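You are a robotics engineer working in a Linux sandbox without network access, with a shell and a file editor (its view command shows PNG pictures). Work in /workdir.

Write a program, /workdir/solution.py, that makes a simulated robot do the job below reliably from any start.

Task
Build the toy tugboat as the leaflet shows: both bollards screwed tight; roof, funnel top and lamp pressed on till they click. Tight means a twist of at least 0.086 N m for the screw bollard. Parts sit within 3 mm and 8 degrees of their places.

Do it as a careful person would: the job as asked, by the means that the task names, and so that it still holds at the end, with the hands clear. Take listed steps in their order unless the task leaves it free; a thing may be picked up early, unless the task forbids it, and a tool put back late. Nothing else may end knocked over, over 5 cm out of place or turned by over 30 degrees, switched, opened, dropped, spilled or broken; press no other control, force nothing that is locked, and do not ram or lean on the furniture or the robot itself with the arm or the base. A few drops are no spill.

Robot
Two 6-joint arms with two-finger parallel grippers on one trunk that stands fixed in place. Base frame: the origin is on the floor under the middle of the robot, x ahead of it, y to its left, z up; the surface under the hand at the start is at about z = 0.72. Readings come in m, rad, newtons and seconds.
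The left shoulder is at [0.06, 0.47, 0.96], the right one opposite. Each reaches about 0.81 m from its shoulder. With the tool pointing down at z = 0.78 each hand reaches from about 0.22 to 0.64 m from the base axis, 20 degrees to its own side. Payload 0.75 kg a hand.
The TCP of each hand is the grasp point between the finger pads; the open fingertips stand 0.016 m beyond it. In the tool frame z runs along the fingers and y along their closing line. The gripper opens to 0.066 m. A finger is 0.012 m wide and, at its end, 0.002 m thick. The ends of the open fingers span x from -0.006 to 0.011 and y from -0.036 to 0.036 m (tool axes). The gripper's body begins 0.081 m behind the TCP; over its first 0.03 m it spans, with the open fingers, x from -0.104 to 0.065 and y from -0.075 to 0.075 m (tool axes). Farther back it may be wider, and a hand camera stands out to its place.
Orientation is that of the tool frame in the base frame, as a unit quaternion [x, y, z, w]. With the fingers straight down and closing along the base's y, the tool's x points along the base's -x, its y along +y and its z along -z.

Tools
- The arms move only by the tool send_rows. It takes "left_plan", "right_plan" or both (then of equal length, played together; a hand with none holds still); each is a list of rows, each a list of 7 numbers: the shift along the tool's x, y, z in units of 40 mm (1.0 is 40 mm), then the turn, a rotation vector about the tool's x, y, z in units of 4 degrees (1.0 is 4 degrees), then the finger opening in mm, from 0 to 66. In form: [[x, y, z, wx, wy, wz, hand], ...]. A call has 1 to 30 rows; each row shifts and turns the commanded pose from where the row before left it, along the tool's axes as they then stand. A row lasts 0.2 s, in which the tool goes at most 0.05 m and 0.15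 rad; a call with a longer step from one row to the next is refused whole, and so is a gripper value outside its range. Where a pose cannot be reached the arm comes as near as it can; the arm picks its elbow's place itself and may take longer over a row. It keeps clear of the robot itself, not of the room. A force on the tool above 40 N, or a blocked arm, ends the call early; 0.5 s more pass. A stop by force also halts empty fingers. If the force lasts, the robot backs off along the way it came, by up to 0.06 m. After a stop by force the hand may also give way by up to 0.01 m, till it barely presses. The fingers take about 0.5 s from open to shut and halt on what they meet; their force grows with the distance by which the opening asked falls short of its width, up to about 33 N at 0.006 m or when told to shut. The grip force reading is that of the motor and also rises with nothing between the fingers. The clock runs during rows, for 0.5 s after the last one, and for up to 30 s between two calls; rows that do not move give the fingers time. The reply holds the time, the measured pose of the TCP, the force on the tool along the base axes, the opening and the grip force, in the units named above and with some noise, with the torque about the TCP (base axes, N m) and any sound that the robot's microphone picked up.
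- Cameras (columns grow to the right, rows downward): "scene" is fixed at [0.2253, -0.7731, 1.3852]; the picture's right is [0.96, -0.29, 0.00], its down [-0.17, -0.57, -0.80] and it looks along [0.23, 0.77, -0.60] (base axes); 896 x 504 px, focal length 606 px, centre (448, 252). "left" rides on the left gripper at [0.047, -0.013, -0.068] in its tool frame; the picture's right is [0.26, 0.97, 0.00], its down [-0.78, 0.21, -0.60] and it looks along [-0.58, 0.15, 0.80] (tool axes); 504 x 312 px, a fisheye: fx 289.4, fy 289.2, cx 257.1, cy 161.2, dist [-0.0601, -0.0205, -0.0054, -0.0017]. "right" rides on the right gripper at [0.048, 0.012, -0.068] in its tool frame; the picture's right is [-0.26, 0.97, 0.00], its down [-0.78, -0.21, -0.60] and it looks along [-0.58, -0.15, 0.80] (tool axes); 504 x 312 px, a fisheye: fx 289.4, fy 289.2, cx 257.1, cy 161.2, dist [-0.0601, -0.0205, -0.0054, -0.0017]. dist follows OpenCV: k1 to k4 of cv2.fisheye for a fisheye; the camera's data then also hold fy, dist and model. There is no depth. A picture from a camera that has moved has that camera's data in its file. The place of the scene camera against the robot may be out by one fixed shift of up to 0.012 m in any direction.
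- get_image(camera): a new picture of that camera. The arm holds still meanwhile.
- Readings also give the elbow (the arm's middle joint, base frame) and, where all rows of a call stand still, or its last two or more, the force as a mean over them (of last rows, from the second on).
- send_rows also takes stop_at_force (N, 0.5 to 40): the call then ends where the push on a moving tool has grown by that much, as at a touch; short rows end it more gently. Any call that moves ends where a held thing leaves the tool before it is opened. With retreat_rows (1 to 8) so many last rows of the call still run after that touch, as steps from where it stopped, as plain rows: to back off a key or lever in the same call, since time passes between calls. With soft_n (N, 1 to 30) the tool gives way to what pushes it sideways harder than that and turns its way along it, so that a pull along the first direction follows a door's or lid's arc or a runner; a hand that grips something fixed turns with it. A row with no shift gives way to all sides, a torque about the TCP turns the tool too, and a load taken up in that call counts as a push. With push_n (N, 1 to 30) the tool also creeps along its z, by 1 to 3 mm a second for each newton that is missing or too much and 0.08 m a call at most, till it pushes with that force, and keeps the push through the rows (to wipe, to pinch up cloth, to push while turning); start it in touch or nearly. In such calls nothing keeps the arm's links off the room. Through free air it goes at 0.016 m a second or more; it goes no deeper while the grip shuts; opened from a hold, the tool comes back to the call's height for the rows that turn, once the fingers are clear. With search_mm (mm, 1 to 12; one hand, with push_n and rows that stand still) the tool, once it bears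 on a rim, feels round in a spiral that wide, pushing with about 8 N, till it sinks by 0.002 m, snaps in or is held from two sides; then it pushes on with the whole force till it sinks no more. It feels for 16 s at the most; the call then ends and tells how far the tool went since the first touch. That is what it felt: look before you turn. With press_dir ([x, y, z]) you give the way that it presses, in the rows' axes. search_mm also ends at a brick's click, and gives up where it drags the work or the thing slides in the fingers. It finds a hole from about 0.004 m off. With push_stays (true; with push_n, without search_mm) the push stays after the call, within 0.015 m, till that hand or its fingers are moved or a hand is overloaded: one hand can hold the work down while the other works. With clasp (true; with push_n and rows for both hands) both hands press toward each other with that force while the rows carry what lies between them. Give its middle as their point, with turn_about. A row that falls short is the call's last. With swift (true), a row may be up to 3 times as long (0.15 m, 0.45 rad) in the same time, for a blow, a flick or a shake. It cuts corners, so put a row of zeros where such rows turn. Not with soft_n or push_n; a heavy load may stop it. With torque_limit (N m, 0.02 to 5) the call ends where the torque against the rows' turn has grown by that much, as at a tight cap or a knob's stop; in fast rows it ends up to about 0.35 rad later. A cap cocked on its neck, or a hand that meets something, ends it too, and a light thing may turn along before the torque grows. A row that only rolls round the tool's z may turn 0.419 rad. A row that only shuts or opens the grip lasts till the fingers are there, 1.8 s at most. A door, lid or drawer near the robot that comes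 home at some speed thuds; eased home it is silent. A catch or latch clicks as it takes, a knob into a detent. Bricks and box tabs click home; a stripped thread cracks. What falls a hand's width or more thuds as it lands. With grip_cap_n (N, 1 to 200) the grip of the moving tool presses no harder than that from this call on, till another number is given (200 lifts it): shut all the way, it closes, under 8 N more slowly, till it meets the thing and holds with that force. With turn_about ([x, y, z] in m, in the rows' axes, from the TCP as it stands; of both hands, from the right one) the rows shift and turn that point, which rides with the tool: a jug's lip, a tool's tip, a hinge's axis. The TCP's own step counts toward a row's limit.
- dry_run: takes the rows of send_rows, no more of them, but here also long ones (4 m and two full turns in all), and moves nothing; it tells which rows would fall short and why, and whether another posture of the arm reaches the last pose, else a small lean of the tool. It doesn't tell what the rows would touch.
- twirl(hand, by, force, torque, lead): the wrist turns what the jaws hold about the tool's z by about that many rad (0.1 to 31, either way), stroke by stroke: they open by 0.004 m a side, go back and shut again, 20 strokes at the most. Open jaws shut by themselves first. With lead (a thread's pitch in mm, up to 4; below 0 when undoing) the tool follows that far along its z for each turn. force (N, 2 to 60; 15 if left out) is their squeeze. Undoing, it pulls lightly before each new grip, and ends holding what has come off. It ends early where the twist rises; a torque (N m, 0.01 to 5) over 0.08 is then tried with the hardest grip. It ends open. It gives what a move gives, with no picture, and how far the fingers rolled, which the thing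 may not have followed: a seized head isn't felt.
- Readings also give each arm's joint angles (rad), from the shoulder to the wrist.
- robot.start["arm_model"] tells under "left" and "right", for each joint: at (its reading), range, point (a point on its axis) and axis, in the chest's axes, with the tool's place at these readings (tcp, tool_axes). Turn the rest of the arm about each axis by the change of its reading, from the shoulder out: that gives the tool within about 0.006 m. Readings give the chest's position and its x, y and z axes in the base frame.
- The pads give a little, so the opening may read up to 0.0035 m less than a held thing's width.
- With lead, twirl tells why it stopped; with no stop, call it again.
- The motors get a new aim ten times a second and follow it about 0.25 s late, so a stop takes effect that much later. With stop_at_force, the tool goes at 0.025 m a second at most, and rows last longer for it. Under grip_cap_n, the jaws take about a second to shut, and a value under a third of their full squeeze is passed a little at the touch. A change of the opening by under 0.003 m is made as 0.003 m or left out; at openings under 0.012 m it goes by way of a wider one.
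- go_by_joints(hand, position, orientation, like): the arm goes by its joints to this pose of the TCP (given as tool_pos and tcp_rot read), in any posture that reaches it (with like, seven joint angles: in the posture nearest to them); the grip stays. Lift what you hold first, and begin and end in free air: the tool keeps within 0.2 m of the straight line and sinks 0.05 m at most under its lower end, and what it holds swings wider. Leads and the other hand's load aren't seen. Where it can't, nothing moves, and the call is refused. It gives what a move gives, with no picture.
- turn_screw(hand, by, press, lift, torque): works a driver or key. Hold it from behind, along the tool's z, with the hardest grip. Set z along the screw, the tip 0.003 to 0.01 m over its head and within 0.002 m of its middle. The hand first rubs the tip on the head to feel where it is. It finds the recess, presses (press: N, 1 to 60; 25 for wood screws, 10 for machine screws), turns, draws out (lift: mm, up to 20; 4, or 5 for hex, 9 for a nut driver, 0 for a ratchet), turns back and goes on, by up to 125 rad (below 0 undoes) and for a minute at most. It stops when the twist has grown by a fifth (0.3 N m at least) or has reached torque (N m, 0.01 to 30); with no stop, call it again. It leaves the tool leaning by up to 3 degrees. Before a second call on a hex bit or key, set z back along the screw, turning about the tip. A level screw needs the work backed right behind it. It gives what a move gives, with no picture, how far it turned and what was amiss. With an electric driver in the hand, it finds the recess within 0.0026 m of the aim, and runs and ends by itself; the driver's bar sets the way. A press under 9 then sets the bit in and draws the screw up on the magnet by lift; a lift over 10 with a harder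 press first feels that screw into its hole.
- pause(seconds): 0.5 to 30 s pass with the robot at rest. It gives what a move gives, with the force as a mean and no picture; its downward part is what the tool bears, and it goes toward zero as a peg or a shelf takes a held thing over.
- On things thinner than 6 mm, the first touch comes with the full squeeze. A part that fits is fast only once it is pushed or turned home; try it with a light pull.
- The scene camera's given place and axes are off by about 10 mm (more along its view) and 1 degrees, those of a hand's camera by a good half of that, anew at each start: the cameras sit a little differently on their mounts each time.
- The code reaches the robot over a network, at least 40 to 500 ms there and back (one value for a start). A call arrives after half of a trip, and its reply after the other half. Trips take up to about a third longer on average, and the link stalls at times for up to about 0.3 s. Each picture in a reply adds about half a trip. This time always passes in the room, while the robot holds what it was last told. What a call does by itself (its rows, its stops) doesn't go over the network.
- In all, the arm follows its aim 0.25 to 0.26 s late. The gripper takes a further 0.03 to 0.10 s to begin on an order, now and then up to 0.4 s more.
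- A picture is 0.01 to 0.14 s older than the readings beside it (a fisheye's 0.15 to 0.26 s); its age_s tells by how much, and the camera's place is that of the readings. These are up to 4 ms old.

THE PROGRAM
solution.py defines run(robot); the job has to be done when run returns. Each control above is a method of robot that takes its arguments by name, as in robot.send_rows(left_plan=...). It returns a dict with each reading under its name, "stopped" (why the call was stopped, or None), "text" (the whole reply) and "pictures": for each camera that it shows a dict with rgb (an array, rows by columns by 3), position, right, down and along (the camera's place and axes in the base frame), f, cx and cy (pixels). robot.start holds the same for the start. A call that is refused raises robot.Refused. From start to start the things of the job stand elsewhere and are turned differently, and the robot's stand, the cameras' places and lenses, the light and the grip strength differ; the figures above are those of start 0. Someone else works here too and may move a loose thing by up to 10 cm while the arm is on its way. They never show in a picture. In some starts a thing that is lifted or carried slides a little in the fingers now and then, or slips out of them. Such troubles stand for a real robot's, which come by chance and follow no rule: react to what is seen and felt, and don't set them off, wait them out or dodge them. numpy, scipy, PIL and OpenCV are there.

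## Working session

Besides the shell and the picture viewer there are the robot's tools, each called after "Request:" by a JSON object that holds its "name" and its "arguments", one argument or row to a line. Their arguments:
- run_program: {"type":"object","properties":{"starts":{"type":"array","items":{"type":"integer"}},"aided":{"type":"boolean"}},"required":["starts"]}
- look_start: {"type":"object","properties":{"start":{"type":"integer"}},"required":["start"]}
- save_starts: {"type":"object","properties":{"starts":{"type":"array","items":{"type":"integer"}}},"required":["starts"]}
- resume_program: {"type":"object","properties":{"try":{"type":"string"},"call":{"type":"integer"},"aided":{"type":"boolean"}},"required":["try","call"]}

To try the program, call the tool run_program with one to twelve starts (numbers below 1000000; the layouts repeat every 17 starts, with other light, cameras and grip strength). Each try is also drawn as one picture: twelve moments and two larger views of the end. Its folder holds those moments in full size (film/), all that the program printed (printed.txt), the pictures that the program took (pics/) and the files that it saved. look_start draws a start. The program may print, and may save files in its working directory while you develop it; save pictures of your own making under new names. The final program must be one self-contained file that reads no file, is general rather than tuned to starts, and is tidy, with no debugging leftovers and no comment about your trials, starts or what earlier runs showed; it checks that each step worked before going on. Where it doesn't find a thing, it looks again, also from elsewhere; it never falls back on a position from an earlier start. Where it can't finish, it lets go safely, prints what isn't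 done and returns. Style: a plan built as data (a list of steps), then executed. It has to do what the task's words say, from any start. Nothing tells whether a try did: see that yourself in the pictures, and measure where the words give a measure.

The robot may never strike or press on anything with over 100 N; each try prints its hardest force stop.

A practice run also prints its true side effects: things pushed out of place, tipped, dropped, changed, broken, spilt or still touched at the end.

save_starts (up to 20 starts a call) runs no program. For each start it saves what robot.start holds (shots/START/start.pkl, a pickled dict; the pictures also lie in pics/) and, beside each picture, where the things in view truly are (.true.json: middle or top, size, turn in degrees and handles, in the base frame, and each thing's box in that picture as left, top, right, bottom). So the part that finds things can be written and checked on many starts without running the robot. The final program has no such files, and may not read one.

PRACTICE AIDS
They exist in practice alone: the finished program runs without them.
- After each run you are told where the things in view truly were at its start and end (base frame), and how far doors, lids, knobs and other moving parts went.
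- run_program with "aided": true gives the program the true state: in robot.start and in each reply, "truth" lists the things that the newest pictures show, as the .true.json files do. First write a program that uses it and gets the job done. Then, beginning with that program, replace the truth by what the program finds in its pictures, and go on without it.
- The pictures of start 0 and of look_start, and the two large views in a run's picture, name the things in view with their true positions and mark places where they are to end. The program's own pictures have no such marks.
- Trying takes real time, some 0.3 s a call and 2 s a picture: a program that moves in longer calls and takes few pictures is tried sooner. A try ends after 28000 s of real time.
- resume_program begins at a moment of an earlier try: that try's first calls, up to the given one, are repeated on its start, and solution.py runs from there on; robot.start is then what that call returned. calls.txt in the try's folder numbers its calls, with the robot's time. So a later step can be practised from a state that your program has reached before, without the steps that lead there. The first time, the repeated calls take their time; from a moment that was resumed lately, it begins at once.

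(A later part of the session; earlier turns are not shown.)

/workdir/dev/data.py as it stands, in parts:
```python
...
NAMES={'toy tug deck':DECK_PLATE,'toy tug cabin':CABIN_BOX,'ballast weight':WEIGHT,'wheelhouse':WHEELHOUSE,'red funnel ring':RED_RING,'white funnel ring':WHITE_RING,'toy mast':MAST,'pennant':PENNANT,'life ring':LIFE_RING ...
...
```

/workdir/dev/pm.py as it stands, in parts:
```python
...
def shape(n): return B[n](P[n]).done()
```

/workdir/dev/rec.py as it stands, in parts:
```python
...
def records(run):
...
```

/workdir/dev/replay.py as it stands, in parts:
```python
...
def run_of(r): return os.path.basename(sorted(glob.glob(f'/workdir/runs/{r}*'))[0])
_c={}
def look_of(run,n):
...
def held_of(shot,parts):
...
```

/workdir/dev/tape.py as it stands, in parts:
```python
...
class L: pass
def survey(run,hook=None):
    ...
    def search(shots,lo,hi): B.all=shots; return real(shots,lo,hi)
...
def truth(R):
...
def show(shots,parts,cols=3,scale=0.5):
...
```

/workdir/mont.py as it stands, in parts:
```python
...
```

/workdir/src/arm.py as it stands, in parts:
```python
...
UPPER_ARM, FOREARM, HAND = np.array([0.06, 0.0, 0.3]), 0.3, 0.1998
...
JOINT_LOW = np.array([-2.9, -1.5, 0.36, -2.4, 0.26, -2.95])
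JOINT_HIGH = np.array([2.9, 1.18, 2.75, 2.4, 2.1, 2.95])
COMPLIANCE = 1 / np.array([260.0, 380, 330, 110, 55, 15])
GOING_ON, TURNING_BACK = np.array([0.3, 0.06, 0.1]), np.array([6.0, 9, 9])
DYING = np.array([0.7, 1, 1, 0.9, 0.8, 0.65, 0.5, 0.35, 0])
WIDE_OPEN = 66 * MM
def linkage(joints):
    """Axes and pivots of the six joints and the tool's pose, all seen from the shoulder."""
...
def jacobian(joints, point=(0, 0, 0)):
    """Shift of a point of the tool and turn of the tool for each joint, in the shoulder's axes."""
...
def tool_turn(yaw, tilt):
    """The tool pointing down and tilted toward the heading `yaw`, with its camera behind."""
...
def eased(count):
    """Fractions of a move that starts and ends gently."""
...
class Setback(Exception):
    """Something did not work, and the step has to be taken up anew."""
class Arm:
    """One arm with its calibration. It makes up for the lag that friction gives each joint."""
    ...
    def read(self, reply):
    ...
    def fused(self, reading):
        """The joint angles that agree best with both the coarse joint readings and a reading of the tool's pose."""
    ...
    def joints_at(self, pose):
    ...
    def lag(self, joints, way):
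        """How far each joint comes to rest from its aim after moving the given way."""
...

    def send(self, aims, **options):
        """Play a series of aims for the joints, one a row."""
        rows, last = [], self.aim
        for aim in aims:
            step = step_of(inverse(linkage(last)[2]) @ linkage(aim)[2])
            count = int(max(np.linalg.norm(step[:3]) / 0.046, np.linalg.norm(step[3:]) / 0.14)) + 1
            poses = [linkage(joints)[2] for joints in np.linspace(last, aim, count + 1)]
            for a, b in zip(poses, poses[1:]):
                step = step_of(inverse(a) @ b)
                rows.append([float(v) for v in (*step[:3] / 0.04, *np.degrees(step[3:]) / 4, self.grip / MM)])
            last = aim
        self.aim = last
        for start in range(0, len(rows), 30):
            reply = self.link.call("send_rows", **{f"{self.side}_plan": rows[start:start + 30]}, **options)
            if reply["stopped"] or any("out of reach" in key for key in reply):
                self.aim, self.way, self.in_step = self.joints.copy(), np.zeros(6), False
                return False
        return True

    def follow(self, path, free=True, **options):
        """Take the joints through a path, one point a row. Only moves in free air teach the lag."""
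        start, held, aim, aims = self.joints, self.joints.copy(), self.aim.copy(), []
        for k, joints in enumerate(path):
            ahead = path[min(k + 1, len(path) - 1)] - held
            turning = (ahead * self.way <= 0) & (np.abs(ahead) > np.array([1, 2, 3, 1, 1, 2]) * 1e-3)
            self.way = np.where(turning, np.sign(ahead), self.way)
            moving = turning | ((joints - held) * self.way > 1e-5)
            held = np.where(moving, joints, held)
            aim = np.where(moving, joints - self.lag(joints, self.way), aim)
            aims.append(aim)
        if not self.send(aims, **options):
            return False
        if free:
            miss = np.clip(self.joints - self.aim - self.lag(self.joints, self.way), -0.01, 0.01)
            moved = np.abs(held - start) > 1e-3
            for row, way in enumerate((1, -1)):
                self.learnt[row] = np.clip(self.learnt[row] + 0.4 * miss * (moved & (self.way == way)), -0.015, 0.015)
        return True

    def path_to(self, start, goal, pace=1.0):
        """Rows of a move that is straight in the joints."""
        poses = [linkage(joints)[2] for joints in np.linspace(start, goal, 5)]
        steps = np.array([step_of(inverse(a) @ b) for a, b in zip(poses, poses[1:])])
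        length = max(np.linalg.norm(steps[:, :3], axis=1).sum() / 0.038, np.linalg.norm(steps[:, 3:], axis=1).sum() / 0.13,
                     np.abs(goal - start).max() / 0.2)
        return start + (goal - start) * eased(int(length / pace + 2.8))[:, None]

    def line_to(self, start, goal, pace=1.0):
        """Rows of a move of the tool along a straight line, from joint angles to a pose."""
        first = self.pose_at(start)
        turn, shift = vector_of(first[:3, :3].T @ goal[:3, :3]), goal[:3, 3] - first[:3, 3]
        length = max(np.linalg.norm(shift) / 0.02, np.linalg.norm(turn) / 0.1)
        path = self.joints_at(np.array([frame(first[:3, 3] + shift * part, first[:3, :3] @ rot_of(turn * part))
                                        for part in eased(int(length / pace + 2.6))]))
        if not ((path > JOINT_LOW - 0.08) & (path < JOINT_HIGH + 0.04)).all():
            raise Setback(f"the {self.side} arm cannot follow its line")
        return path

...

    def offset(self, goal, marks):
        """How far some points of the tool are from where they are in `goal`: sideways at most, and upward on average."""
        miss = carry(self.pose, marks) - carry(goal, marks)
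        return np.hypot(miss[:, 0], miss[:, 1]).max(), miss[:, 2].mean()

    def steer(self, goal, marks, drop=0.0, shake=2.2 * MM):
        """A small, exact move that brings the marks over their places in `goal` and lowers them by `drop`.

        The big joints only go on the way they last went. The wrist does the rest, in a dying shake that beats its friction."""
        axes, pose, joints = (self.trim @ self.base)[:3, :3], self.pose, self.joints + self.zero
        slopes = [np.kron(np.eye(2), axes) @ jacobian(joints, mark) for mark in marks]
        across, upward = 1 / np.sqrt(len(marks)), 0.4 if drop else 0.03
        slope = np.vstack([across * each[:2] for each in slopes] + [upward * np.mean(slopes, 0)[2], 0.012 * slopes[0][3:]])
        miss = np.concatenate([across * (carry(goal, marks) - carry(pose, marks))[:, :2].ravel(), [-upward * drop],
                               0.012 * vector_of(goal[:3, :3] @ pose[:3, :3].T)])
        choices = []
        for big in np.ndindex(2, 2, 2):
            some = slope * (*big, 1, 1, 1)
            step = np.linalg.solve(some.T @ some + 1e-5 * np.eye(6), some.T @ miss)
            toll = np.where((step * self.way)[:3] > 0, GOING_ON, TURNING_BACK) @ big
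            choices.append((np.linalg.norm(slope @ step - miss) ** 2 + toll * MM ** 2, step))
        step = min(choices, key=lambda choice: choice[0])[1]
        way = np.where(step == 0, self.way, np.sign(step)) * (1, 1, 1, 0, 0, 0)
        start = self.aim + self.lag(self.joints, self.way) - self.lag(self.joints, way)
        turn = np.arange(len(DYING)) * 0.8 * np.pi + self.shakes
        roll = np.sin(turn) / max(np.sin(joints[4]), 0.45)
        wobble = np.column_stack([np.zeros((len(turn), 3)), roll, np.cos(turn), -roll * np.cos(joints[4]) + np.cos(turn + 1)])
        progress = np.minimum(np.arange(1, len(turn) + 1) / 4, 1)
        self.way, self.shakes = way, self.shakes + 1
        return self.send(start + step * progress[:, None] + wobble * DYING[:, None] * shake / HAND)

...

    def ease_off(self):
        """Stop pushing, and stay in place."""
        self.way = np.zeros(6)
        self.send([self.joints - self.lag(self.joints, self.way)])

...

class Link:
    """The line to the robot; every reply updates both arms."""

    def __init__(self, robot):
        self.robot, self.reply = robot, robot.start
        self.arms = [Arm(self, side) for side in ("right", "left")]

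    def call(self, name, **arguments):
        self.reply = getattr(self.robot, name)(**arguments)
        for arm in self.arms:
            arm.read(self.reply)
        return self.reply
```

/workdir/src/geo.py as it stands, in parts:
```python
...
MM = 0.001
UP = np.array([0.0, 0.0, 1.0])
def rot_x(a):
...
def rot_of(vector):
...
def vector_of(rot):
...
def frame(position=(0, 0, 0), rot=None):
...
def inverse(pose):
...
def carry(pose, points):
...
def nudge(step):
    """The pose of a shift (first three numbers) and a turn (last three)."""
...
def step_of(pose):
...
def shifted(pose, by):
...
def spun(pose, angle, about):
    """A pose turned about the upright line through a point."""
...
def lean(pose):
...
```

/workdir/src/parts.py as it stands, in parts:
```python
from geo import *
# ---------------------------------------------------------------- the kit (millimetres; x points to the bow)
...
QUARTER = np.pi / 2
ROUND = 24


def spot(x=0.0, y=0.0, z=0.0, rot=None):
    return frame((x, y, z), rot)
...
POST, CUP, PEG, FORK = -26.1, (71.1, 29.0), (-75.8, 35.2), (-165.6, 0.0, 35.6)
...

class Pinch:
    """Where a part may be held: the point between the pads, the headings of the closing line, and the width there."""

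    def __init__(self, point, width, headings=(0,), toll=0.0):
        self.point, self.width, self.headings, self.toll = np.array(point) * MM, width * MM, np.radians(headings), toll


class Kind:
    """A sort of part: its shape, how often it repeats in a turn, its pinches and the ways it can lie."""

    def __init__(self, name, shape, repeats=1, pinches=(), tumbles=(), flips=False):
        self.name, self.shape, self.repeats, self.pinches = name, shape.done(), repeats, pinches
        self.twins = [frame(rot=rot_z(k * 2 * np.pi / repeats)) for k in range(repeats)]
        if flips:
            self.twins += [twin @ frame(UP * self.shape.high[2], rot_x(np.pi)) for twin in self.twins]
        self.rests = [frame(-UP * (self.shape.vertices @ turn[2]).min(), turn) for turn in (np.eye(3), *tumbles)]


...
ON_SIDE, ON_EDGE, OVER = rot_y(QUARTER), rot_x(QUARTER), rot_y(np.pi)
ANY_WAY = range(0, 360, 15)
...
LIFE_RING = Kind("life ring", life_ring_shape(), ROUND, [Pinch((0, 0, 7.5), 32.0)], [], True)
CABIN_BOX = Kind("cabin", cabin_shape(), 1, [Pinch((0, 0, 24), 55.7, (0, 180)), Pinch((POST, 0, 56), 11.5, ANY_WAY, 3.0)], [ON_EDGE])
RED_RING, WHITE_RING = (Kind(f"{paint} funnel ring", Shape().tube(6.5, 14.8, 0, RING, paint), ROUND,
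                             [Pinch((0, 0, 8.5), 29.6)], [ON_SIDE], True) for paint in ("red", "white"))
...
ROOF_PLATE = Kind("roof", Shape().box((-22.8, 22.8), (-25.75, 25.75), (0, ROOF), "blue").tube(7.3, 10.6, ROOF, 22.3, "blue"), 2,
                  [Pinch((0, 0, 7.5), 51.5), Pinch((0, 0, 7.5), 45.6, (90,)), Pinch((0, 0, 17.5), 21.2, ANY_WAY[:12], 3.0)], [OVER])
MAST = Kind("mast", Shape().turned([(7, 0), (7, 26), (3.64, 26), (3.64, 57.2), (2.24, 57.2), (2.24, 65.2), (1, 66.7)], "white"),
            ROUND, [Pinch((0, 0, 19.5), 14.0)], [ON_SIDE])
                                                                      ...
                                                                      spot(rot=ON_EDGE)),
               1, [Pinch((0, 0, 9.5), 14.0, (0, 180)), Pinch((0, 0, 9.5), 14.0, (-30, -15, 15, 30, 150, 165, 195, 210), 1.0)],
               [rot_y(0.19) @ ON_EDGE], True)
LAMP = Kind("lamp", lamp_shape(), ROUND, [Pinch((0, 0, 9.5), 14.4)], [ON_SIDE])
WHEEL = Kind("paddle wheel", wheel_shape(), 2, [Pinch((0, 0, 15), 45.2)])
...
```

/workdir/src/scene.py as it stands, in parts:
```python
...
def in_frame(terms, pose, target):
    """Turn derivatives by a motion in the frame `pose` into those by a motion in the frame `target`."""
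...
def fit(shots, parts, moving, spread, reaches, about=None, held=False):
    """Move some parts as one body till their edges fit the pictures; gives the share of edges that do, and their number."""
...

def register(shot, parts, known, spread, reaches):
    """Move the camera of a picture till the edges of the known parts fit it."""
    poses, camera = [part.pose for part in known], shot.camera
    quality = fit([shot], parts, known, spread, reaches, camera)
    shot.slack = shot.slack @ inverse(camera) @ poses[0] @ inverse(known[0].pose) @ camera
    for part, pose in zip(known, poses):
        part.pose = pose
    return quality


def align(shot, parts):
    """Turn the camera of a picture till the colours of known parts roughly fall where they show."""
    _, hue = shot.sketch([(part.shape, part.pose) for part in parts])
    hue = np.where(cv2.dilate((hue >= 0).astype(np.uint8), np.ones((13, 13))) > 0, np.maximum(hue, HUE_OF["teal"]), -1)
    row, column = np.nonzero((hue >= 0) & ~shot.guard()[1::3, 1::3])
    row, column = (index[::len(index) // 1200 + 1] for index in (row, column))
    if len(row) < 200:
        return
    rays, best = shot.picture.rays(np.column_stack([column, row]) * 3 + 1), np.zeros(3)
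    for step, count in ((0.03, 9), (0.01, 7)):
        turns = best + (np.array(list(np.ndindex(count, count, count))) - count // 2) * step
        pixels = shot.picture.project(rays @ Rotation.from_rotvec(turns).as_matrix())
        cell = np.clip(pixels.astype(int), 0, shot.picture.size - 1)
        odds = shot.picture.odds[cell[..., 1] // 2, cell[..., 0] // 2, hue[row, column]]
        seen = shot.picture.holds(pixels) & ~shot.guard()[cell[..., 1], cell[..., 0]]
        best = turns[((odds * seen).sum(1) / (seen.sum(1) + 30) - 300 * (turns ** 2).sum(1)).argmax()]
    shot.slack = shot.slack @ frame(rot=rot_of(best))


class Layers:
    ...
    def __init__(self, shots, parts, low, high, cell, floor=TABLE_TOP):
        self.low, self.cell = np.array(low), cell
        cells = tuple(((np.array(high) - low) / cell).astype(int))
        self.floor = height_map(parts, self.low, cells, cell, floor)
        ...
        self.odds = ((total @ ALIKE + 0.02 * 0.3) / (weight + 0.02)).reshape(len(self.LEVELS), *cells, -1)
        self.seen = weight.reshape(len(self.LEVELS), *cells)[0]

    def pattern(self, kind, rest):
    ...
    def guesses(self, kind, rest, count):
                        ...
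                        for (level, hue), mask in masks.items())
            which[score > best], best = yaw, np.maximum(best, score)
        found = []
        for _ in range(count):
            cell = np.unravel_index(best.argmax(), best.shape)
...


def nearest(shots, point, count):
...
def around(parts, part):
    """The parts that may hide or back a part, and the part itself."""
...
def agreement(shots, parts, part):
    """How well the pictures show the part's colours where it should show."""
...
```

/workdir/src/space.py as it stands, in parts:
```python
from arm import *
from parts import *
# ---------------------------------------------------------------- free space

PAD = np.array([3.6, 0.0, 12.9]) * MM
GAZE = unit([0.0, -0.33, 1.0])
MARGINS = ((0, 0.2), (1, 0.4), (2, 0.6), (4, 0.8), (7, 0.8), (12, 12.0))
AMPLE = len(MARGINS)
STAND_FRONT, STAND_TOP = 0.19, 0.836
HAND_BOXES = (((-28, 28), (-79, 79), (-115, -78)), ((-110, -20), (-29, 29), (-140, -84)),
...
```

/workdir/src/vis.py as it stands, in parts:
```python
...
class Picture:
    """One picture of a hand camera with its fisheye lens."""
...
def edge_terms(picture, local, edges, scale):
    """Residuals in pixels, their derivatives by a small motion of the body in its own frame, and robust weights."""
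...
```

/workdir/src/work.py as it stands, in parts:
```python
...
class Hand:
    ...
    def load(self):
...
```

View /workdir/v/a.png

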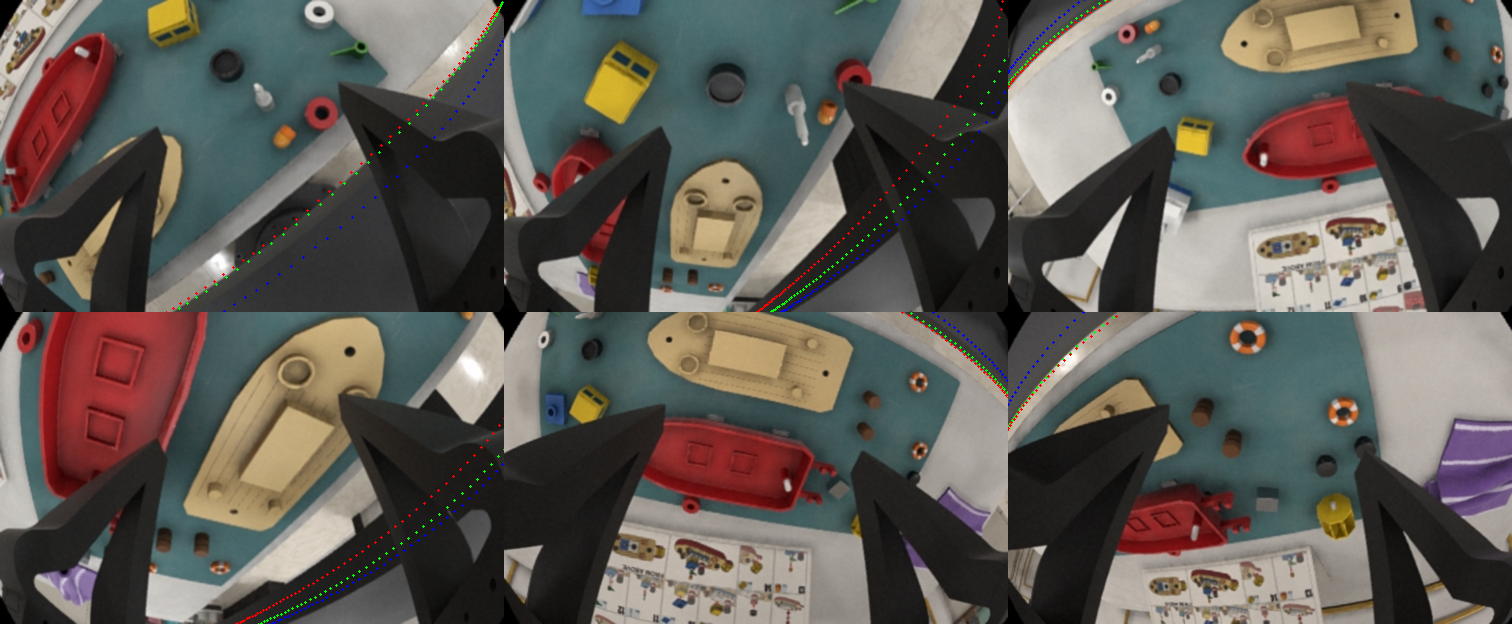

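```bash
cd /workdir/src; python3 - <<'EOF'
import re
s=open('scene.py').read()
a=s.index('def register('); b=s.index('def align(')
s=s[:a]+'''def register(shot, parts, plays, spread, reaches):
    """Move the camera of a picture, and each known part within its play, till their edges fit it.

    Gives for each part that shows the share of its edges that fit, and their number."""
    known, slack = list(plays), shot.slack
    first, middles = [part.pose for part in known], [frame(part.middle) for part in known]
    spreads = np.concatenate([spread, *plays.values()])
    total, shares = np.zeros(len(spreads)), {}
    for reach in reaches:
        found, shares = shot.edges(parts, known, reach, 2.0), {}
        for scale in (max(0.8, 0.6 * reach), max(0.7, 0.4 * reach), max(0.6, 0.25 * reach)):
            firm = spreads ** -2.0 * np.where(np.arange(len(spreads)) < 6, 1, max(1, reach / 3) ** 2)
            normal, pull, camera = np.diag(firm), total * firm, shot.camera
            for part, edges in found:
                miss, slope, weight = edge_terms(shot.picture, inverse(camera) @ part.pose, edges, scale)
                terms = np.hstack([-in_frame(slope, part.pose, camera), in_frame(slope, part.pose, frame(part.middle))])
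                index = np.append(np.arange(6), np.arange(6) + 6 * known.index(part) + 6)
                shares[part] = np.mean((np.abs(miss) < 0.9) & (weight > 0)), len(miss)
                weight = weight / max(1, reach / 2) / (1 + len(miss) / 150)
                normal[np.ix_(index, index)] += terms.T @ (terms * weight[:, None])
                pull[index] += terms.T @ (weight * miss)
            total = total - np.linalg.solve(normal, pull)
            shot.slack = slack @ nudge(total[:6])
            for part, pose, middle, step in zip(known, first, middles, total.reshape(-1, 6)[1:]):
                part.pose = middle @ nudge(step) @ inverse(middle) @ pose
    return shares


'''+s[b:]
open('scene.py','w').write(s)
EOF
cd ../dev; cat > t39.py <<'EOF'
from replay import *
import re
def old_register(shot, parts, known, spread, reaches):
    poses, camera = [part.pose for part in known], shot.camera
    quality = fit([shot], parts, known, spread, reaches, camera)
    shot.slack = shot.slack @ inverse(camera) @ poses[0] @ inverse(known[0].pose) @ camera
    for part, pose in zip(known, poses): part.pose = pose
from replay import _c
def live(run,n):
    shot,parts=look_of(run,n); rn=run_of(run); R,G=_c[rn]; base=int(open(f'/workdir/runs/{rn}/base').read()) if os.path.exists(f'/workdir/runs/{rn}/base') else 0
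    st=pickle.load(open(sorted(glob.glob(f'/workdir/runs/{rn}/state*'))[0],'rb')); a=shot.arm
    d=[x for x in st['arms'] if x['side']==a.side][0]; a.base,a.zero=d['base'],d['zero']
    k=[i for i,r in enumerate(R) if r[1]=='get_image' and r[3] is G[n][2]][0]
    while R[k][1] in('get_image','note'): k-=1
    op=a.opening; a.read(R[k][3]); a.opening=op; a.joints=a.fused(shot.picture.given@inverse(a.nominal_mount)); shot.joints=a.joints; shot.slack=np.eye(4)
    return shot,parts
PAIRS=[]
for run in ('016','020','021'):
    L_=open(glob.glob(f'/workdir/runs/{run}*/log.txt')[0]).read().splitlines(); looks=[]; name=None
    for l in L_:
        m=re.match(r' *\d+ (\w[\w ]+?) (left|right) tilt',l)
        if m: name=m.group(1)
        m=re.search(r'  look .* o(\d{4})',l)
        if m: looks.append(int(m.group(1)))
        if '  host' in l and name: PAIRS.append((run,name,*looks[-2:]))
S={s.name:s for s in STEPS}; HK={'hull':HULL,'deck':DECK_PLATE,'cabin':CABIN_BOX}
def test(method,verbose=False):
    out=[]
    for run,name,n1,n2 in PAIRS:
        pts=[]; trim=np.eye(4); st=S[name]; keep=None
        for n in (n1,n2):
            shot,parts=live(run,n); raw=shot.camera
            T,held=held_of(shot,parts); held.pose=raw@inverse(shot.extra['camera'])@held.pose
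            host=[p for p in parts if p.kind is HK[st.host]][0]
            shot.slack=inverse(raw)@trim@raw; held.pose=trim@held.pose
            for p in parts: p.fitted=p.kind is not BOARD and np.linalg.norm((p.pose-parts[0].pose)[:2,3])<.14 and p.pose[2,3]>0.735 or p is parts[0]
            method(shot,parts,held,host,n==n2); trim=shot.camera@inverse(raw)
            pts.append(carry(inverse(trim),carry(host.pose@st.offset,UP*st.depth)))
        out.append((pts[1]-pts[0])/MM)
        if verbose: print(name,n1,n2,np.round(out[-1],1),np.round(pts[1]*1000,1))
    out=np.array(out); return np.round(np.sqrt((out**2).mean(0)),2)
def old(shot,parts,held,host,second):
    old_register(shot,parts,[p for p in parts if p is not held],DRIFT/(2 if second else 1),(8,4,2))
    if second: fit([shot],parts,[host],PLAY,(3,2))
def new(loose=0.5,fitted=0.5,hull=0.15,k=1):
    def f(shot,parts,held,host,second):
        def play(p):
            if p.kind in(HULL,BOARD): return np.array([hull*MM]*3+[.001]*3)
            if p.fitted: return np.array([fitted*MM]*2+[.3*MM]+[.004,.004,.004])*(.2/max(p.shape.radius,.03)/3)**np.array([0,0,0,1,1,1])
            return np.array([loose*MM]*2+[.2*MM]+[.002,.002,.01])
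        register(shot,parts,{p:play(p) for p in parts if p is not held},DRIFT*k/(2 if second else 1),(8,4,2))
    return f
if __name__=='__main__':
    t=time.time(); print('old',test(old,True),time.time()-t); t=time.time(); print('new',test(new(),True),time.time()-t)
EOF
python3 t39.py
```

```text
aft ballast weight 68 70 [0.3 0.1 0. ] [455.9 118.8 749.9]
fore ballast weight 94 96 [-0.2  0.5  0.4] [455.6  54.2 750.3]
deck 120 122 [-0.3  0.2 -0.2] [456.3  73.7 791.1]
aft bollard 151 153 [-0.3  1.1 -0.6] [456.2 181.7 792.1]
aft bollard 150 152 [-0.6  1.1 -0.3] [456.1 181.7 792.2]
fore bollard 282 284 [-0.8  1.1 -0.9] [457.3 -30.5 790.1]
port barrel 425 427 [ 0.6  0.8 -0.1] [486.7   0.8 783.7]
starboard barrel 448 450 [-0.9  0.5 -0.8] [426.6   0.9 783.4]
port life ring 469 471 [ 0.1  1.  -0.3] [491.4 147.9 788.3]
starboard life ring 492 494 [-0.2  0.6  0.1] [421.1 147.6 788.4]
cabin 515 517 [-1.1 -1.5  1.3] [455.4  72.2 790. ]
lower red funnel ring 541 543 [-1.1 -1.6 -1.8] [454.7  96.2 861.3]
white funnel ring 576 578 [-0.  -0.3 -0.5] [455.7  97.9 862.8]
upper red funnel ring 622 624 [-0.2 -0.  -0.1] [454.4  97.1 864.4]
old [0.6  0.89 0.73] 4.273435354232788
aft ballast weight 68 70 [0.3 0.1 0. ] [455.9 118.8 749.9]
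fore ballast weight 94 96 [-0.2  0.4  0.4] [455.7  54.  750.4]
deck 120 122 [-0.3  0.2 -0.3] [456.3  73.6 791.2]
aft bollard 151 153 [-0.2  0.5 -0.5] [456.1 181.9 791.6]
aft bollard 150 152 [-0.4  0.4 -0.3] [456.  181.9 791.8]
fore bollard 282 284 [-0.8  1.1 -0.8] [457.  -30.7 790.7]
port barrel 425 427 [ 0.5  0.6 -0.3] [486.5   0.8 783.8]
starboard barrel 448 450 [-0.8  0.5 -1. ] [427.    0.8 783. ]
port life ring 469 471 [ 0.2  1.  -0.3] [491.4 147.8 788.3]
starboard life ring 492 494 [-0.3  0.5  0.2] [421.1 147.5 788.4]
cabin 515 517 [-0.9 -0.9  1.1] [455.4  72.7 790.2]
lower red funnel ring 541 543 [-1.3 -1.3 -1.7] [454.8  96.3 861.1]
white funnel ring 576 578 [ 0.  -0.2 -0.5] [455.9  98.1 862.5]
upper red funnel ring 622 624 [-0.   0.2 -0.2] [454.3  97.5 863.2]
new [0.56 0.67 0.7 ] 4.021730899810791
```

```bash
cd /workdir/dev; cat > t40.py <<'EOF'
from t39 import *
for run,name,n1,n2 in PAIRS:
    for n in (n1,n2):
        look_of(run,n); rn=run_of(run); R,G=_c[rn]; f,kw,r=G[n]; side=kw['camera']
        k=[i for i,x in enumerate(R) if x[3] is r][0]; prev=R[k-1][3]; p=r['pictures'][side]
        T=Picture({**p,'rgb':np.zeros((8,8,3))}).given@inverse(nudge(np.array(MOUNTS[side])))
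        rows=np.array(R[k-1][2].get(side+'_plan',[[0]*7]))
        print(n,np.round((T[:3,3]-prev[side+'_tool_pos'])*1000,1),p['age_s'],r.get('clock'),prev['clock'],np.round(np.linalg.norm(rows[-3:,:3],axis=1)*40,1),end=' | ')
    print()
EOF
python3 t40.py; python3 -c "
import pickle;s=pickle.load(open('/workdir/shots/0/start.pkl','rb'))
print([j['range'] for j in s['arm_model']['right']['joints']] if 'joints' in s['arm_model']['right'] else s['arm_model']['right'])"
```

```text
{'at': [0.88296, 0.16249, 0.0, 1.38823, 0.00035, 1.61321, 0.87493], 'range': [[-3.05433, 3.05433], [-1.81514, 1.22173], [0.0, 0.0], [0.03491, 3.10669], [-3.05433, 3.05433], [-1.8326, 2.19911], [-3.05433, 3.05433]], 'point': [[0.06, -0.47, -0.0481], [0.06, -0.47, 0.0], [0.06, -0.47, 0.0], [0.1281, -0.3871, 0.2864], [0.2551, -0.2326, 0.2904], [0.3186, -0.1554, 0.2924], [0.317, -0.1571, 0.1877]], 'axis': [[0.0, 0.0, 1.0], [-0.7726, 0.6349, 0.0], [0.0, 0.0, 0.0], [-0.7726, 0.6349, 0.0], [0.6348, 0.7725, 0.02], [-0.7726, 0.6349, 0.0004], [-0.0145, -0.017, -0.9998]], 'slides': [False, False, False, False, False, False, False], 'tcp': [0.3157, -0.1588, 0.0927], 'tool_axes': [[-0.9999, -0.0071, 0.0138], [-0.0073, 0.9998, -0.0169], [-0.0137, -0.017, -0.9998]]}Traceback (most recent call last):
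  File "/workdir/dev/t40.py", line 4, in <module>
    look_of(run,n); rn=run_of(run); R,G=_c[rn]; f,kw,r=G[n]; side=kw['camera']
                                        ^^
NameError: name '_c' is not defined
```

```bash
cd /workdir/dev; sed -i '1a from replay import _c' t40.py; python3 t40.py
```

```text
68 [-0.3 -0.4 -0.1] 0.23 None 95.8 [22.2 12.9  3.7] | 70 [ 0.1 -0.4 -0.3] 0.221 None 97.7 [12.1  7.5  2.1] | 
94 [-0.1 -0.3 -0.4] 0.241 None 143.2 [10.  11.6  3.3] | 96 [-0.  -0.1 -0.1] 0.232 None 145.0 [10.   7.5  2.1] | 
120 [ 0.3 -0.3 -0.2] 0.226 None 191.5 [31.2 17.8  5.1] | 122 [-0.1 -0.3 -0.3] 0.247 None 193.3 [8.2 7.5 2.1] | 
151 [-0.2 -0.3 -0.2] 0.239 None 250.8 [28.2 16.3  4.6] | 153 [ 0.  -0.1 -0. ] 0.23 None 252.7 [10.8  7.5  2.1] | 
150 [ 0.2 -0.2  0. ] 0.229 None 248.4 [28.2 16.3  4.6] | 152 [-0.1 -0.3 -0. ] 0.25 None 250.3 [11.5  7.5  2.1] | 
282 [ 0.1 -0.1 -0.1] 0.235 None 536.8 [27.8 16.2  4.6] | 284 [-0.  -0.1 -0.1] 0.236 None 538.6 [6.4 7.5 2.1] | 
425 [ 0.1 -0.2  0.1] 0.25 None 841.1 [16.8  9.7  2.8] | 427 [-0.2 -0.3 -0.1] 0.228 None 843.2 [8.7 7.5 2.1] | 
448 [-0.2 -0.1 -0.1] 0.229 None 882.4 [28.5 16.6  4.7] | 450 [-0.1 -0.3 -0.1] 0.236 None 884.3 [10.2  7.5  2.1] | 
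469 [-0.  -0.6 -0.3] 0.228 None 918.9 [30.4 17.9  5.1] | 471 [-0.1 -0.2  0.2] 0.251 None 921.2 [6.4 7.5 2.1] | 
492 [ 0.4 -0.4 -0.2] 0.229 None 960.5 [22.1 12.   3.3] | 494 [-0.2 -0.3  0.2] 0.232 None 962.8 [12.1  7.4  2.1] | 
515 [ 0.2 -1.1 -0.3] 0.177 None 1004.0 [26.4 15.3  4.4] | 517 [-0.1 -0.8 -0.3] 0.162 None 1006.1 [13.7  9.8  2.8] | 
541 [ 0.1 -0.5 -0.6] 0.165 None 1053.9 [21.7 13.2  3.9] | 543 [-0.2 -0.9 -1. ] 0.174 None 1056.2 [15.1  7.5  2.1] | 
576 [-0.  -0.8 -0.5] 0.152 None 1126.3 [12.9  7.4  2.1] | 578 [ 0.1 -1.  -0.5] 0.16 None 1128.4 [13.1  7.5  2.1] | 
622 [ 0.2 -0.6 -0.2] 0.163 None 1227.3 [10.8  6.4  1.8] | 624 [-0.1 -0.8 -0.4] 0.17 None 1229.3 [21.5  7.5  2.1] | 
```

```bash
cd /workdir/dev; cat > t41.py <<'EOF'
from tape import *
from data import NAMES
for n in sys.argv[1:]:
    B,R=survey('024_start'+n); print(n,np.round(np.sort(B.q)[[0,1,2,12]],2),[(p.kind.name,round(p.merit,2)) for p in B.parts[3:] if p.merit<1.0])
    D=[]
    for k,t in truth(R):
        kind=NAMES.get(t['name'])
        if kind in(None,PENNANT): continue
        d=min(((p.middle[:2]-t['centre'][:2]) for p in B.parts if p.kind is kind),key=np.linalg.norm); D.append(d*1000)
    D=np.array(D); m=np.median(D,0); print('  offset',m,'resid',np.round(np.sort(np.linalg.norm(D-m,axis=1))[-3:],1))
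    lamp=[p for p in B.parts if p.kind is LAMP][0]; near=nearest(B.all,lamp.middle,5); p0=lamp.pose
    for turn in (0,np.pi):
        lamp.pose=spun(p0,turn,carry(p0,LAMP.shape.middle)); co=around(B.parts,lamp)
        print('  lamp',round(np.degrees(lean(lamp.pose))),np.round(fit(near,co,[lamp],NEARBY,(8,5,3,2)),2),round(agreement(near,co,lamp),2),end='')
    print()
    if n=='8': p=min(B.parts[3:],key=lambda p:p.merit); show(nearest(B.all,p.middle,3),B.parts)
EOF
(python3 t41.py 8 3 9 &  python3 t41.py 13 14 16; wait)
```

```text
13 [0.72 0.73 0.73 0.82] [('cabin', 0.76)]
  offset [-3.41  1.98] resid [  2.    2.2 359.6]
  lamp 90 [  0.88 147.  ] 0.75  lamp 90 [  0.52 148.  ] 0.74
14 [0.71 0.72 0.72 0.79] []
  offset [2.73 1.81] resid [2.3 2.5 2.6]
  lamp 90 [  0.79 191.  ] 0.55  lamp 90 [  0.55 191.  ] 0.57
16 [0.73 0.76 0.77 0.86] []
  offset [2.61 0.34] resid [0.6 0.7 0.8]
  lamp 90 [  0.96 242.  ] 0.72  lamp 90 [  0.57 271.  ] 0.69
8 [0.73 0.76 0.77 0.83] [('life ring', 1.0), ('barrel', 0.97), ('life ring', 0.73)]
  offset [-8.94  3.37] resid [2.7 2.8 3.2]
  lamp 90 [  0.96 265.  ] 0.79  lamp 90 [  0.46 269.  ] 0.76
3 [0.75 0.76 0.76 0.82] [('life ring', 0.91)]
  offset [2.27 0.78] resid [2.4 2.5 3.1]
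  lamp 90 [  0.86 224.  ] 0.68  lamp 90 [  0.47 227.  ] 0.69
9 [0.76 0.77 0.77 0.83] [('cabin', 0.98), ('life ring', 0.98)]
  offset [ 1.08 -0.19] resid [0.7 0.9 1. ]
  lamp 90 [  0.92 241.  ] 0.72  lamp 90 [  0.53 245.  ] 0.7
```

View /workdir/v/a.png

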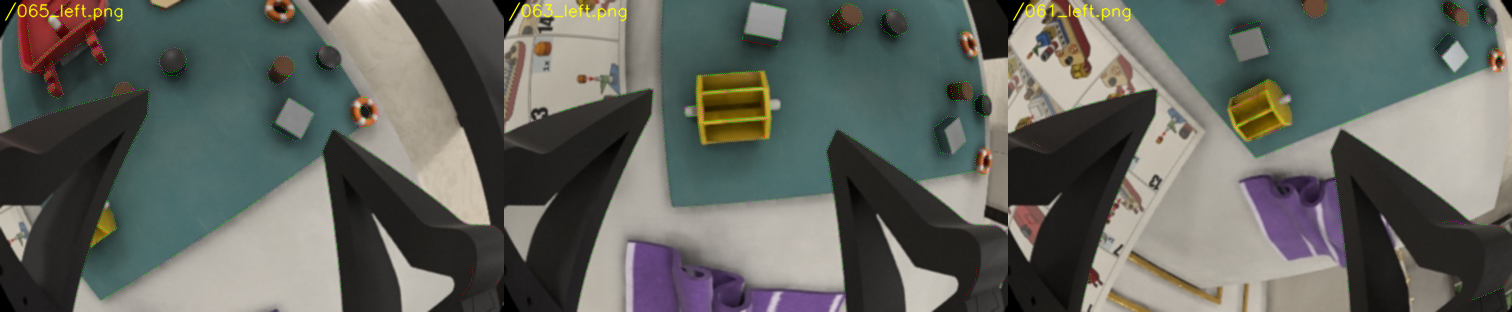

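```bash
cd /workdir/src; python3 - <<'EOF'
s=open('arm.py').read()
def rep(a,b,n=1):
    global s
    assert s.count(a)>=1,a
    s=s.replace(a,b) if n==0 else s.replace(a,b,n)
def between(a,b,new):
    global s
    i=s.index(a); j=s.index(b,i); s=s[:i]+new+s[j:]
rep("JOINT_HIGH = np.array([2.9, 1.18, 2.75, 2.4, 2.1, 2.95])","JOINT_HIGH = np.array([2.9, 1.235, 2.75, 2.4, 2.1, 2.95])\nAIM_HIGH = np.array([3.0, 1.212, 3.0, 3.0, 2.18, 3.03])")
rep("DYING = np.array([0.7, 1, 1, 0.9, 0.8, 0.65, 0.5, 0.35, 0])","JIGGLE = np.outer([1, -0.8, 0.55, -0.35, 0], [0, 0, 0, 0.016, 0.016, 0.024])\nSWELLING = np.array([0.45, 0.6, 0.7, 0.8, 0.9, 1, 1, 1, 1, 0.85, 0.65, 0.45, 0.25, 0])")
between("    def send(self","    def path_to",'''    def send(self, aims, **options):
        """Play a series of aims for the joints, one a row."""
        rows, last = [], self.aim
        for aim in np.minimum(aims, AIM_HIGH):
            step = step_of(inverse(linkage(last)[2]) @ linkage(aim)[2])
            count = int(max(np.linalg.norm(step[:3]) / 0.046, np.linalg.norm(step[3:]) / 0.14)) + 1
            poses = [linkage(joints)[2] for joints in np.linspace(last, aim, count + 1)]
            for a, b in zip(poses, poses[1:]):
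                step = step_of(inverse(a) @ b)
                rows.append([float(v) for v in (*step[:3] / 0.04, *np.degrees(step[3:]) / 4, self.grip / MM)])
            last = aim
        self.aim = last
        for start in range(0, len(rows), 30):
            reply = self.link.call("send_rows", **{f"{self.side}_plan": rows[start:start + 30]}, **options)
            trouble = reply["stopped"] or next((key for key in reply if "out of reach" in key), None)
            if trouble:
                self.aim, self.way, self.in_step = self.joints.copy(), np.zeros(6), False
                raise Setback(f"the {self.side} arm was stopped: {trouble}")

    def follow(self, path, free=True, settle=0):
        """Take the joints through a path, one point a row, and wait some rows. Only moves in free air teach the lag."""
        start, held, aim, aims = self.joints, self.joints.copy(), self.aim.copy(), []
        for k, joints in enumerate(path):
            ahead = path[min(k + 1, len(path) - 1)] - held
            turning = (ahead * self.way <= 0) & (np.abs(ahead) > np.array([1, 2, 3, 1, 1, 2]) * 1e-3)
            self.way = np.where(turning, np.sign(ahead), self.way)
            moving = turning | ((joints - held) * self.way > 1e-5)
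            held = np.where(moving, joints, held)
            aim = np.where(moving, joints - self.lag(joints, self.way), aim)
            aims.append(aim)
        self.send(aims + [aim] * settle)
        if free:
            miss = np.clip(self.joints - self.aim - self.lag(self.joints, self.way), -0.01, 0.01)
            moved = np.abs(held - start) > 1e-3
            for row, way in enumerate((1, -1)):
                self.learnt[row] = np.clip(self.learnt[row] + 0.4 * miss * (moved & (self.way == way)), -0.015, 0.015)

''')
between("    def line_to(self","    def offset",'''    def lines(self, *goals, pace=1.0):
        """Rows of straight moves of the tool from where it is through some poses."""
        poses = []
        for first, goal in zip((self.pose, *goals), goals):
            turn, shift = vector_of(first[:3, :3].T @ goal[:3, :3]), goal[:3, 3] - first[:3, 3]
            length = max(np.linalg.norm(shift) / 0.02, np.linalg.norm(turn) / 0.1)
            if length > 0.03 or not poses:
                poses += [frame(first[:3, 3] + shift * part, first[:3, :3] @ rot_of(turn * part)) for part in eased(int(length / pace + 2.6))]
        path = self.joints_at(np.array(poses))
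        if not ((path > JOINT_LOW - 0.1) & (path < JOINT_HIGH + 0.06)).all():
            raise Setback(f"the {self.side} arm cannot follow its line")
        return path

''')
between("    def steer(self","    def ease_off",'''    def steer(self, goal, marks, drop=0.0, circle=0.0):
        """A small, exact move that brings the marks over their places in `goal` and lowers them by `drop`.

        The big joints only go on the way they last went. The wrist does the rest, with a jiggle that beats its friction
        or, to feel for a hole, in circles of some radius."""
        axes, pose, joints = (self.trim @ self.base)[:3, :3], self.pose, self.joints + self.zero
        slopes = [np.kron(np.eye(2), axes) @ jacobian(joints, mark) for mark in marks]
        across, upward = 1 / np.sqrt(len(marks)), 0.4 if drop else 0.15
        slope = np.vstack([across * each[:2] for each in slopes] + [upward * np.mean(slopes, 0)[2], 0.012 * slopes[0][3:]])
        miss = np.concatenate([0.7 * across * (carry(goal, marks) - carry(pose, marks))[:, :2].ravel(), [-upward * drop],
                               0.012 * vector_of(goal[:3, :3] @ pose[:3, :3].T)])
        choices = []
        for big in np.ndindex(2, 2, 2):
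            some = slope * (*big, 1, 1, 1)
            step = np.linalg.solve(some.T @ some + 1e-5 * np.eye(6), some.T @ miss)
            toll = np.where((step * self.way)[:3] > 0, GOING_ON, TURNING_BACK) @ big
            choices.append((np.linalg.norm(slope @ step - miss) ** 2 + toll * MM ** 2, step))
        step = min(choices, key=lambda choice: choice[0])[1]
        way = np.where(step == 0, self.way, np.sign(step)) * (1, 1, 1, 0, 0, 0)
        start = self.aim + self.lag(self.joints, self.way) - self.lag(self.joints, way)
        self.way, self.shakes = way, self.shakes + 1
        wobble = JIGGLE * (-1) ** self.shakes
        if circle:
            turn = np.arange(len(SWELLING)) * 0.42 * np.pi + self.shakes
            roll = np.sin(turn) / max(np.sin(joints[4]), 0.45)
            wobble = np.column_stack([np.zeros((len(turn), 3)), roll, np.cos(turn), 1.5 * np.cos(0.7 * turn) - roll * np.cos(joints[4])])
            wobble *= SWELLING[:, None] * circle / HAND
        self.send(start + step * np.minimum(np.arange(1, len(wobble) + 1) / 2, 1)[:, None] + wobble)

    def push(self, pose, point, force):
        """Push a point of the tool straight down with some force, keeping it over its place in `pose`."""
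        joints = self.joints_at(shifted(pose, UP * self.offset(pose, point[None])[1]))
        torque = jacobian(joints + self.zero, point)[2] * -force
        self.way = np.sign(torque) * (np.abs(torque) > 0.03 * force)
        aim = joints + COMPLIANCE * torque - self.lag(joints, self.way)
        self.send([(self.aim + aim) / 2, aim, aim, aim])

''')
rep("        self.send([self.joints - self.lag(self.joints, self.way)])","        self.send([self.joints - self.lag(self.joints, self.way)] * 2)")
between("class Link:","        for arm in self.arms:",'''class Link:
    """The line to the robot; every reply updates both arms, and the clicks that are heard are counted."""

    def __init__(self, robot):
        self.robot, self.reply, self.clicks = robot, robot.start, 0
        self.arms = [Arm(self, side) for side in ("right", "left")]

    def call(self, name, **arguments):
        try:
            self.reply = getattr(self.robot, name)(**arguments)
        except self.robot.Refused as refusal:
            for arm in self.arms:
                arm.aim, arm.way, arm.in_step = arm.joints.copy(), np.zeros(6), False
            raise Setback(f"the robot refused a move: {refusal}")
        self.clicks += "click" in self.reply["text"]
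''')
open('arm.py','w').write(s)

s=open('space.py').read()
rep("STAND_FRONT, STAND_TOP = 0.19, 0.836","STAND_FRONT, STAND_TOP = 0.183, 0.84")
open('space.py','w').write(s)

s=open('scene.py').read()
rep('''            which[score > best], best = yaw, np.maximum(best, score)
''','''            which[score > best], best = yaw, np.maximum(best, score)
        best *= np.where(self.floor > self.floor.min(), 1, 0.7)
''')
rep("        self.seen = weight.reshape(len(self.LEVELS), *cells)[0]\n","")
open('scene.py','w').write(s)

s=open('parts.py').read()
between("class Pinch:","class Kind:",'''class Pinch:
    """Where a part may be held: the point between the pads, the width there, and the headings of the closing line.

    Without headings the part is held end to end."""

    def __init__(self, point, width, headings=(0,), toll=0.0):
        self.point, self.width, self.toll = np.array(point) * MM, width * MM, toll
        turns = [tool_turn(yaw, tilt) for yaw in np.radians(headings) for tilt in TILTS] or [rot_x(QUARTER), rot_x(-QUARTER)]
        self.tools = [frame(self.point, turn if len(headings) else turn @ tool_turn(0, 0)) @ frame(-PAD) for turn in turns]


''')
rep("from geo import *","from arm import *")
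rep("ROUND = 24\n","ROUND = 24\nPAD = np.array([3.6, 0.0, 12.9]) * MM\nTILTS = np.radians([*range(-130, -60, 10), *range(-60, 61, 5), *range(70, 131, 10)])\n")
rep("Pinch((POST, 0, 56), 11.5, ANY_WAY, 3.0)], [ON_EDGE])","Pinch((POST, 0, 56), 11.5, ANY_WAY, 3.0)],\n                 [ON_EDGE, ON_EDGE.T])")
rep("ANY_WAY[:12], 3.0)], [OVER])","ANY_WAY[:12], 3.0)],\n                  [OVER, ON_SIDE, ON_EDGE])")
rep("Pinch((0, 0, 9.5), 14.0, (-30, -15, 15, 30, 150, 165, 195, 210), 1.0)],","Pinch((0, 0, 9.5), 14.0, (-30, -15, 15, 30, 150, 165, 195, 210), 1.0),\n                   Pinch((0, 0, 13.5), 14.0, (-45, -30, 0, 30, 45, 135, 150, 180, 210, 225), 3.0)],")
rep("[Pinch((0, 0, 9.5), 14.4)]","[Pinch((0, 0, 9.5), 14.4), Pinch((0, 0, 10.2), 20.3, (), 4.0)]")
open('parts.py','w').write(s)
s=open('space.py').read()
rep("from arm import *\n","")
rep("PAD = np.array([3.6, 0.0, 12.9]) * MM\n","")
open('space.py','w').write(s)
EOF
grep -n "Refused" /workdir/dev/*.py | head; python3 - <<'EOF'
import sys; sys.path[:0]=['/workdir/dev']
from rec import records
R=records('021_start2')
for n,name,kw,r in R[-3:]: print(n,name,{k:v for k,v in r.items() if k not in('truth','pictures')}.get('text'))
EOF
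```

```text
/workdir/dev/fake.py:6:    class Refused(Exception): pass
/workdir/dev/rec.py:5:        s.robot=robot; s.start=robot.start; s.Refused=robot.Refused; s.n=0; s.f=open('rec.pkl','wb'); s._put('start',{},robot.start)
184 send_rows clock: 1271.8
left_tool_pos: [0.3219, 0.4686, 0.983]
left_tcp_rot: [-0.008, 1.0, 0.001, -0.009]
left_force: [-0.2, 0.9, 0.4]
left_mean force: [-0.08, -0.03, 0.02]
left_ft_torque: [-0.04, 0.03, 0.01]
left_opening: 0.0371
left_grip_force: 0.1
left_joint angles: [0.007, -0.272, 0.0, 2.121, -0.002, 1.312, 0.021]
left_elbow: [0.0369, 0.4698, 1.265]
right_tool_pos: [0.4439, 0.0958, 0.8856]
right_tcp_rot: [0.913, 0.22, 0.322, -0.117]
right_force: [0.4, 0.6, -0.4]
right_mean force: [0.2, 0.55, -1.75]
right_ft_torque: [0.04, -0.02, 0.02]
right_opening: 0.0347
right_grip_force: 0.1
right_joint angles: [1.061, 0.906, 0.0, 0.866, -0.436, 0.777, -2.334]
right_elbow: [0.193, -0.2321, 1.0981]
right joints allow a turn about the tool's z of: [5.411, -0.698]
chest position: [0.0001, -0.0001, 0.9599]
chest axes: [[1.0, 0.0, 0.0], [0.0, 1.0, 0.0], [0.0, 0.0, 1.0]]
185 get_image taken
186 send_rows clock: 1276.9
left_tool_pos: [0.3219, 0.4686, 0.983]
left_tcp_rot: [-0.008, 1.0, 0.001, -0.009]
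left_force: [-0.3, 0.0, 0.2]
left_ft_torque: [0.0, 0.0, 0.03]
left_opening: 0.0371
left_grip_force: 0.0
left_joint angles: [0.007, -0.272, 0.0, 2.121, -0.002, 1.312, 0.021]
left_elbow: [0.0369, 0.4698, 1.265]
right_tool_pos: [0.2254, -0.1681, 0.827]
right_tcp_rot: [0.872, -0.362, 0.311, 0.106]
right_force: [0.6, 0.9, 0.5]
right_ft_torque: [-0.01, 0.01, -0.01]
right_opening: 0.0398
right_grip_force: 0.0
right_joint angles: [1.384, 0.459, 0.0, 1.934, -0.611, 1.206, -0.614]
right_elbow: [0.094, -0.2869, 1.2031]
right hand out of reach, approached as far as the arm can: row 19 (row 19: the arm would meet the robot's body; short by 0.01 m and 0.0 rad)
right joints allow a turn about the tool's z of: [0.0, -0.873]
chest position: [0.0001, -0.0001, 0.9599]
chest axes: [[1.0, 0.0, 0.0], [0.0, 1.0, 0.0], [0.0, 0.0, 1.0]]
```

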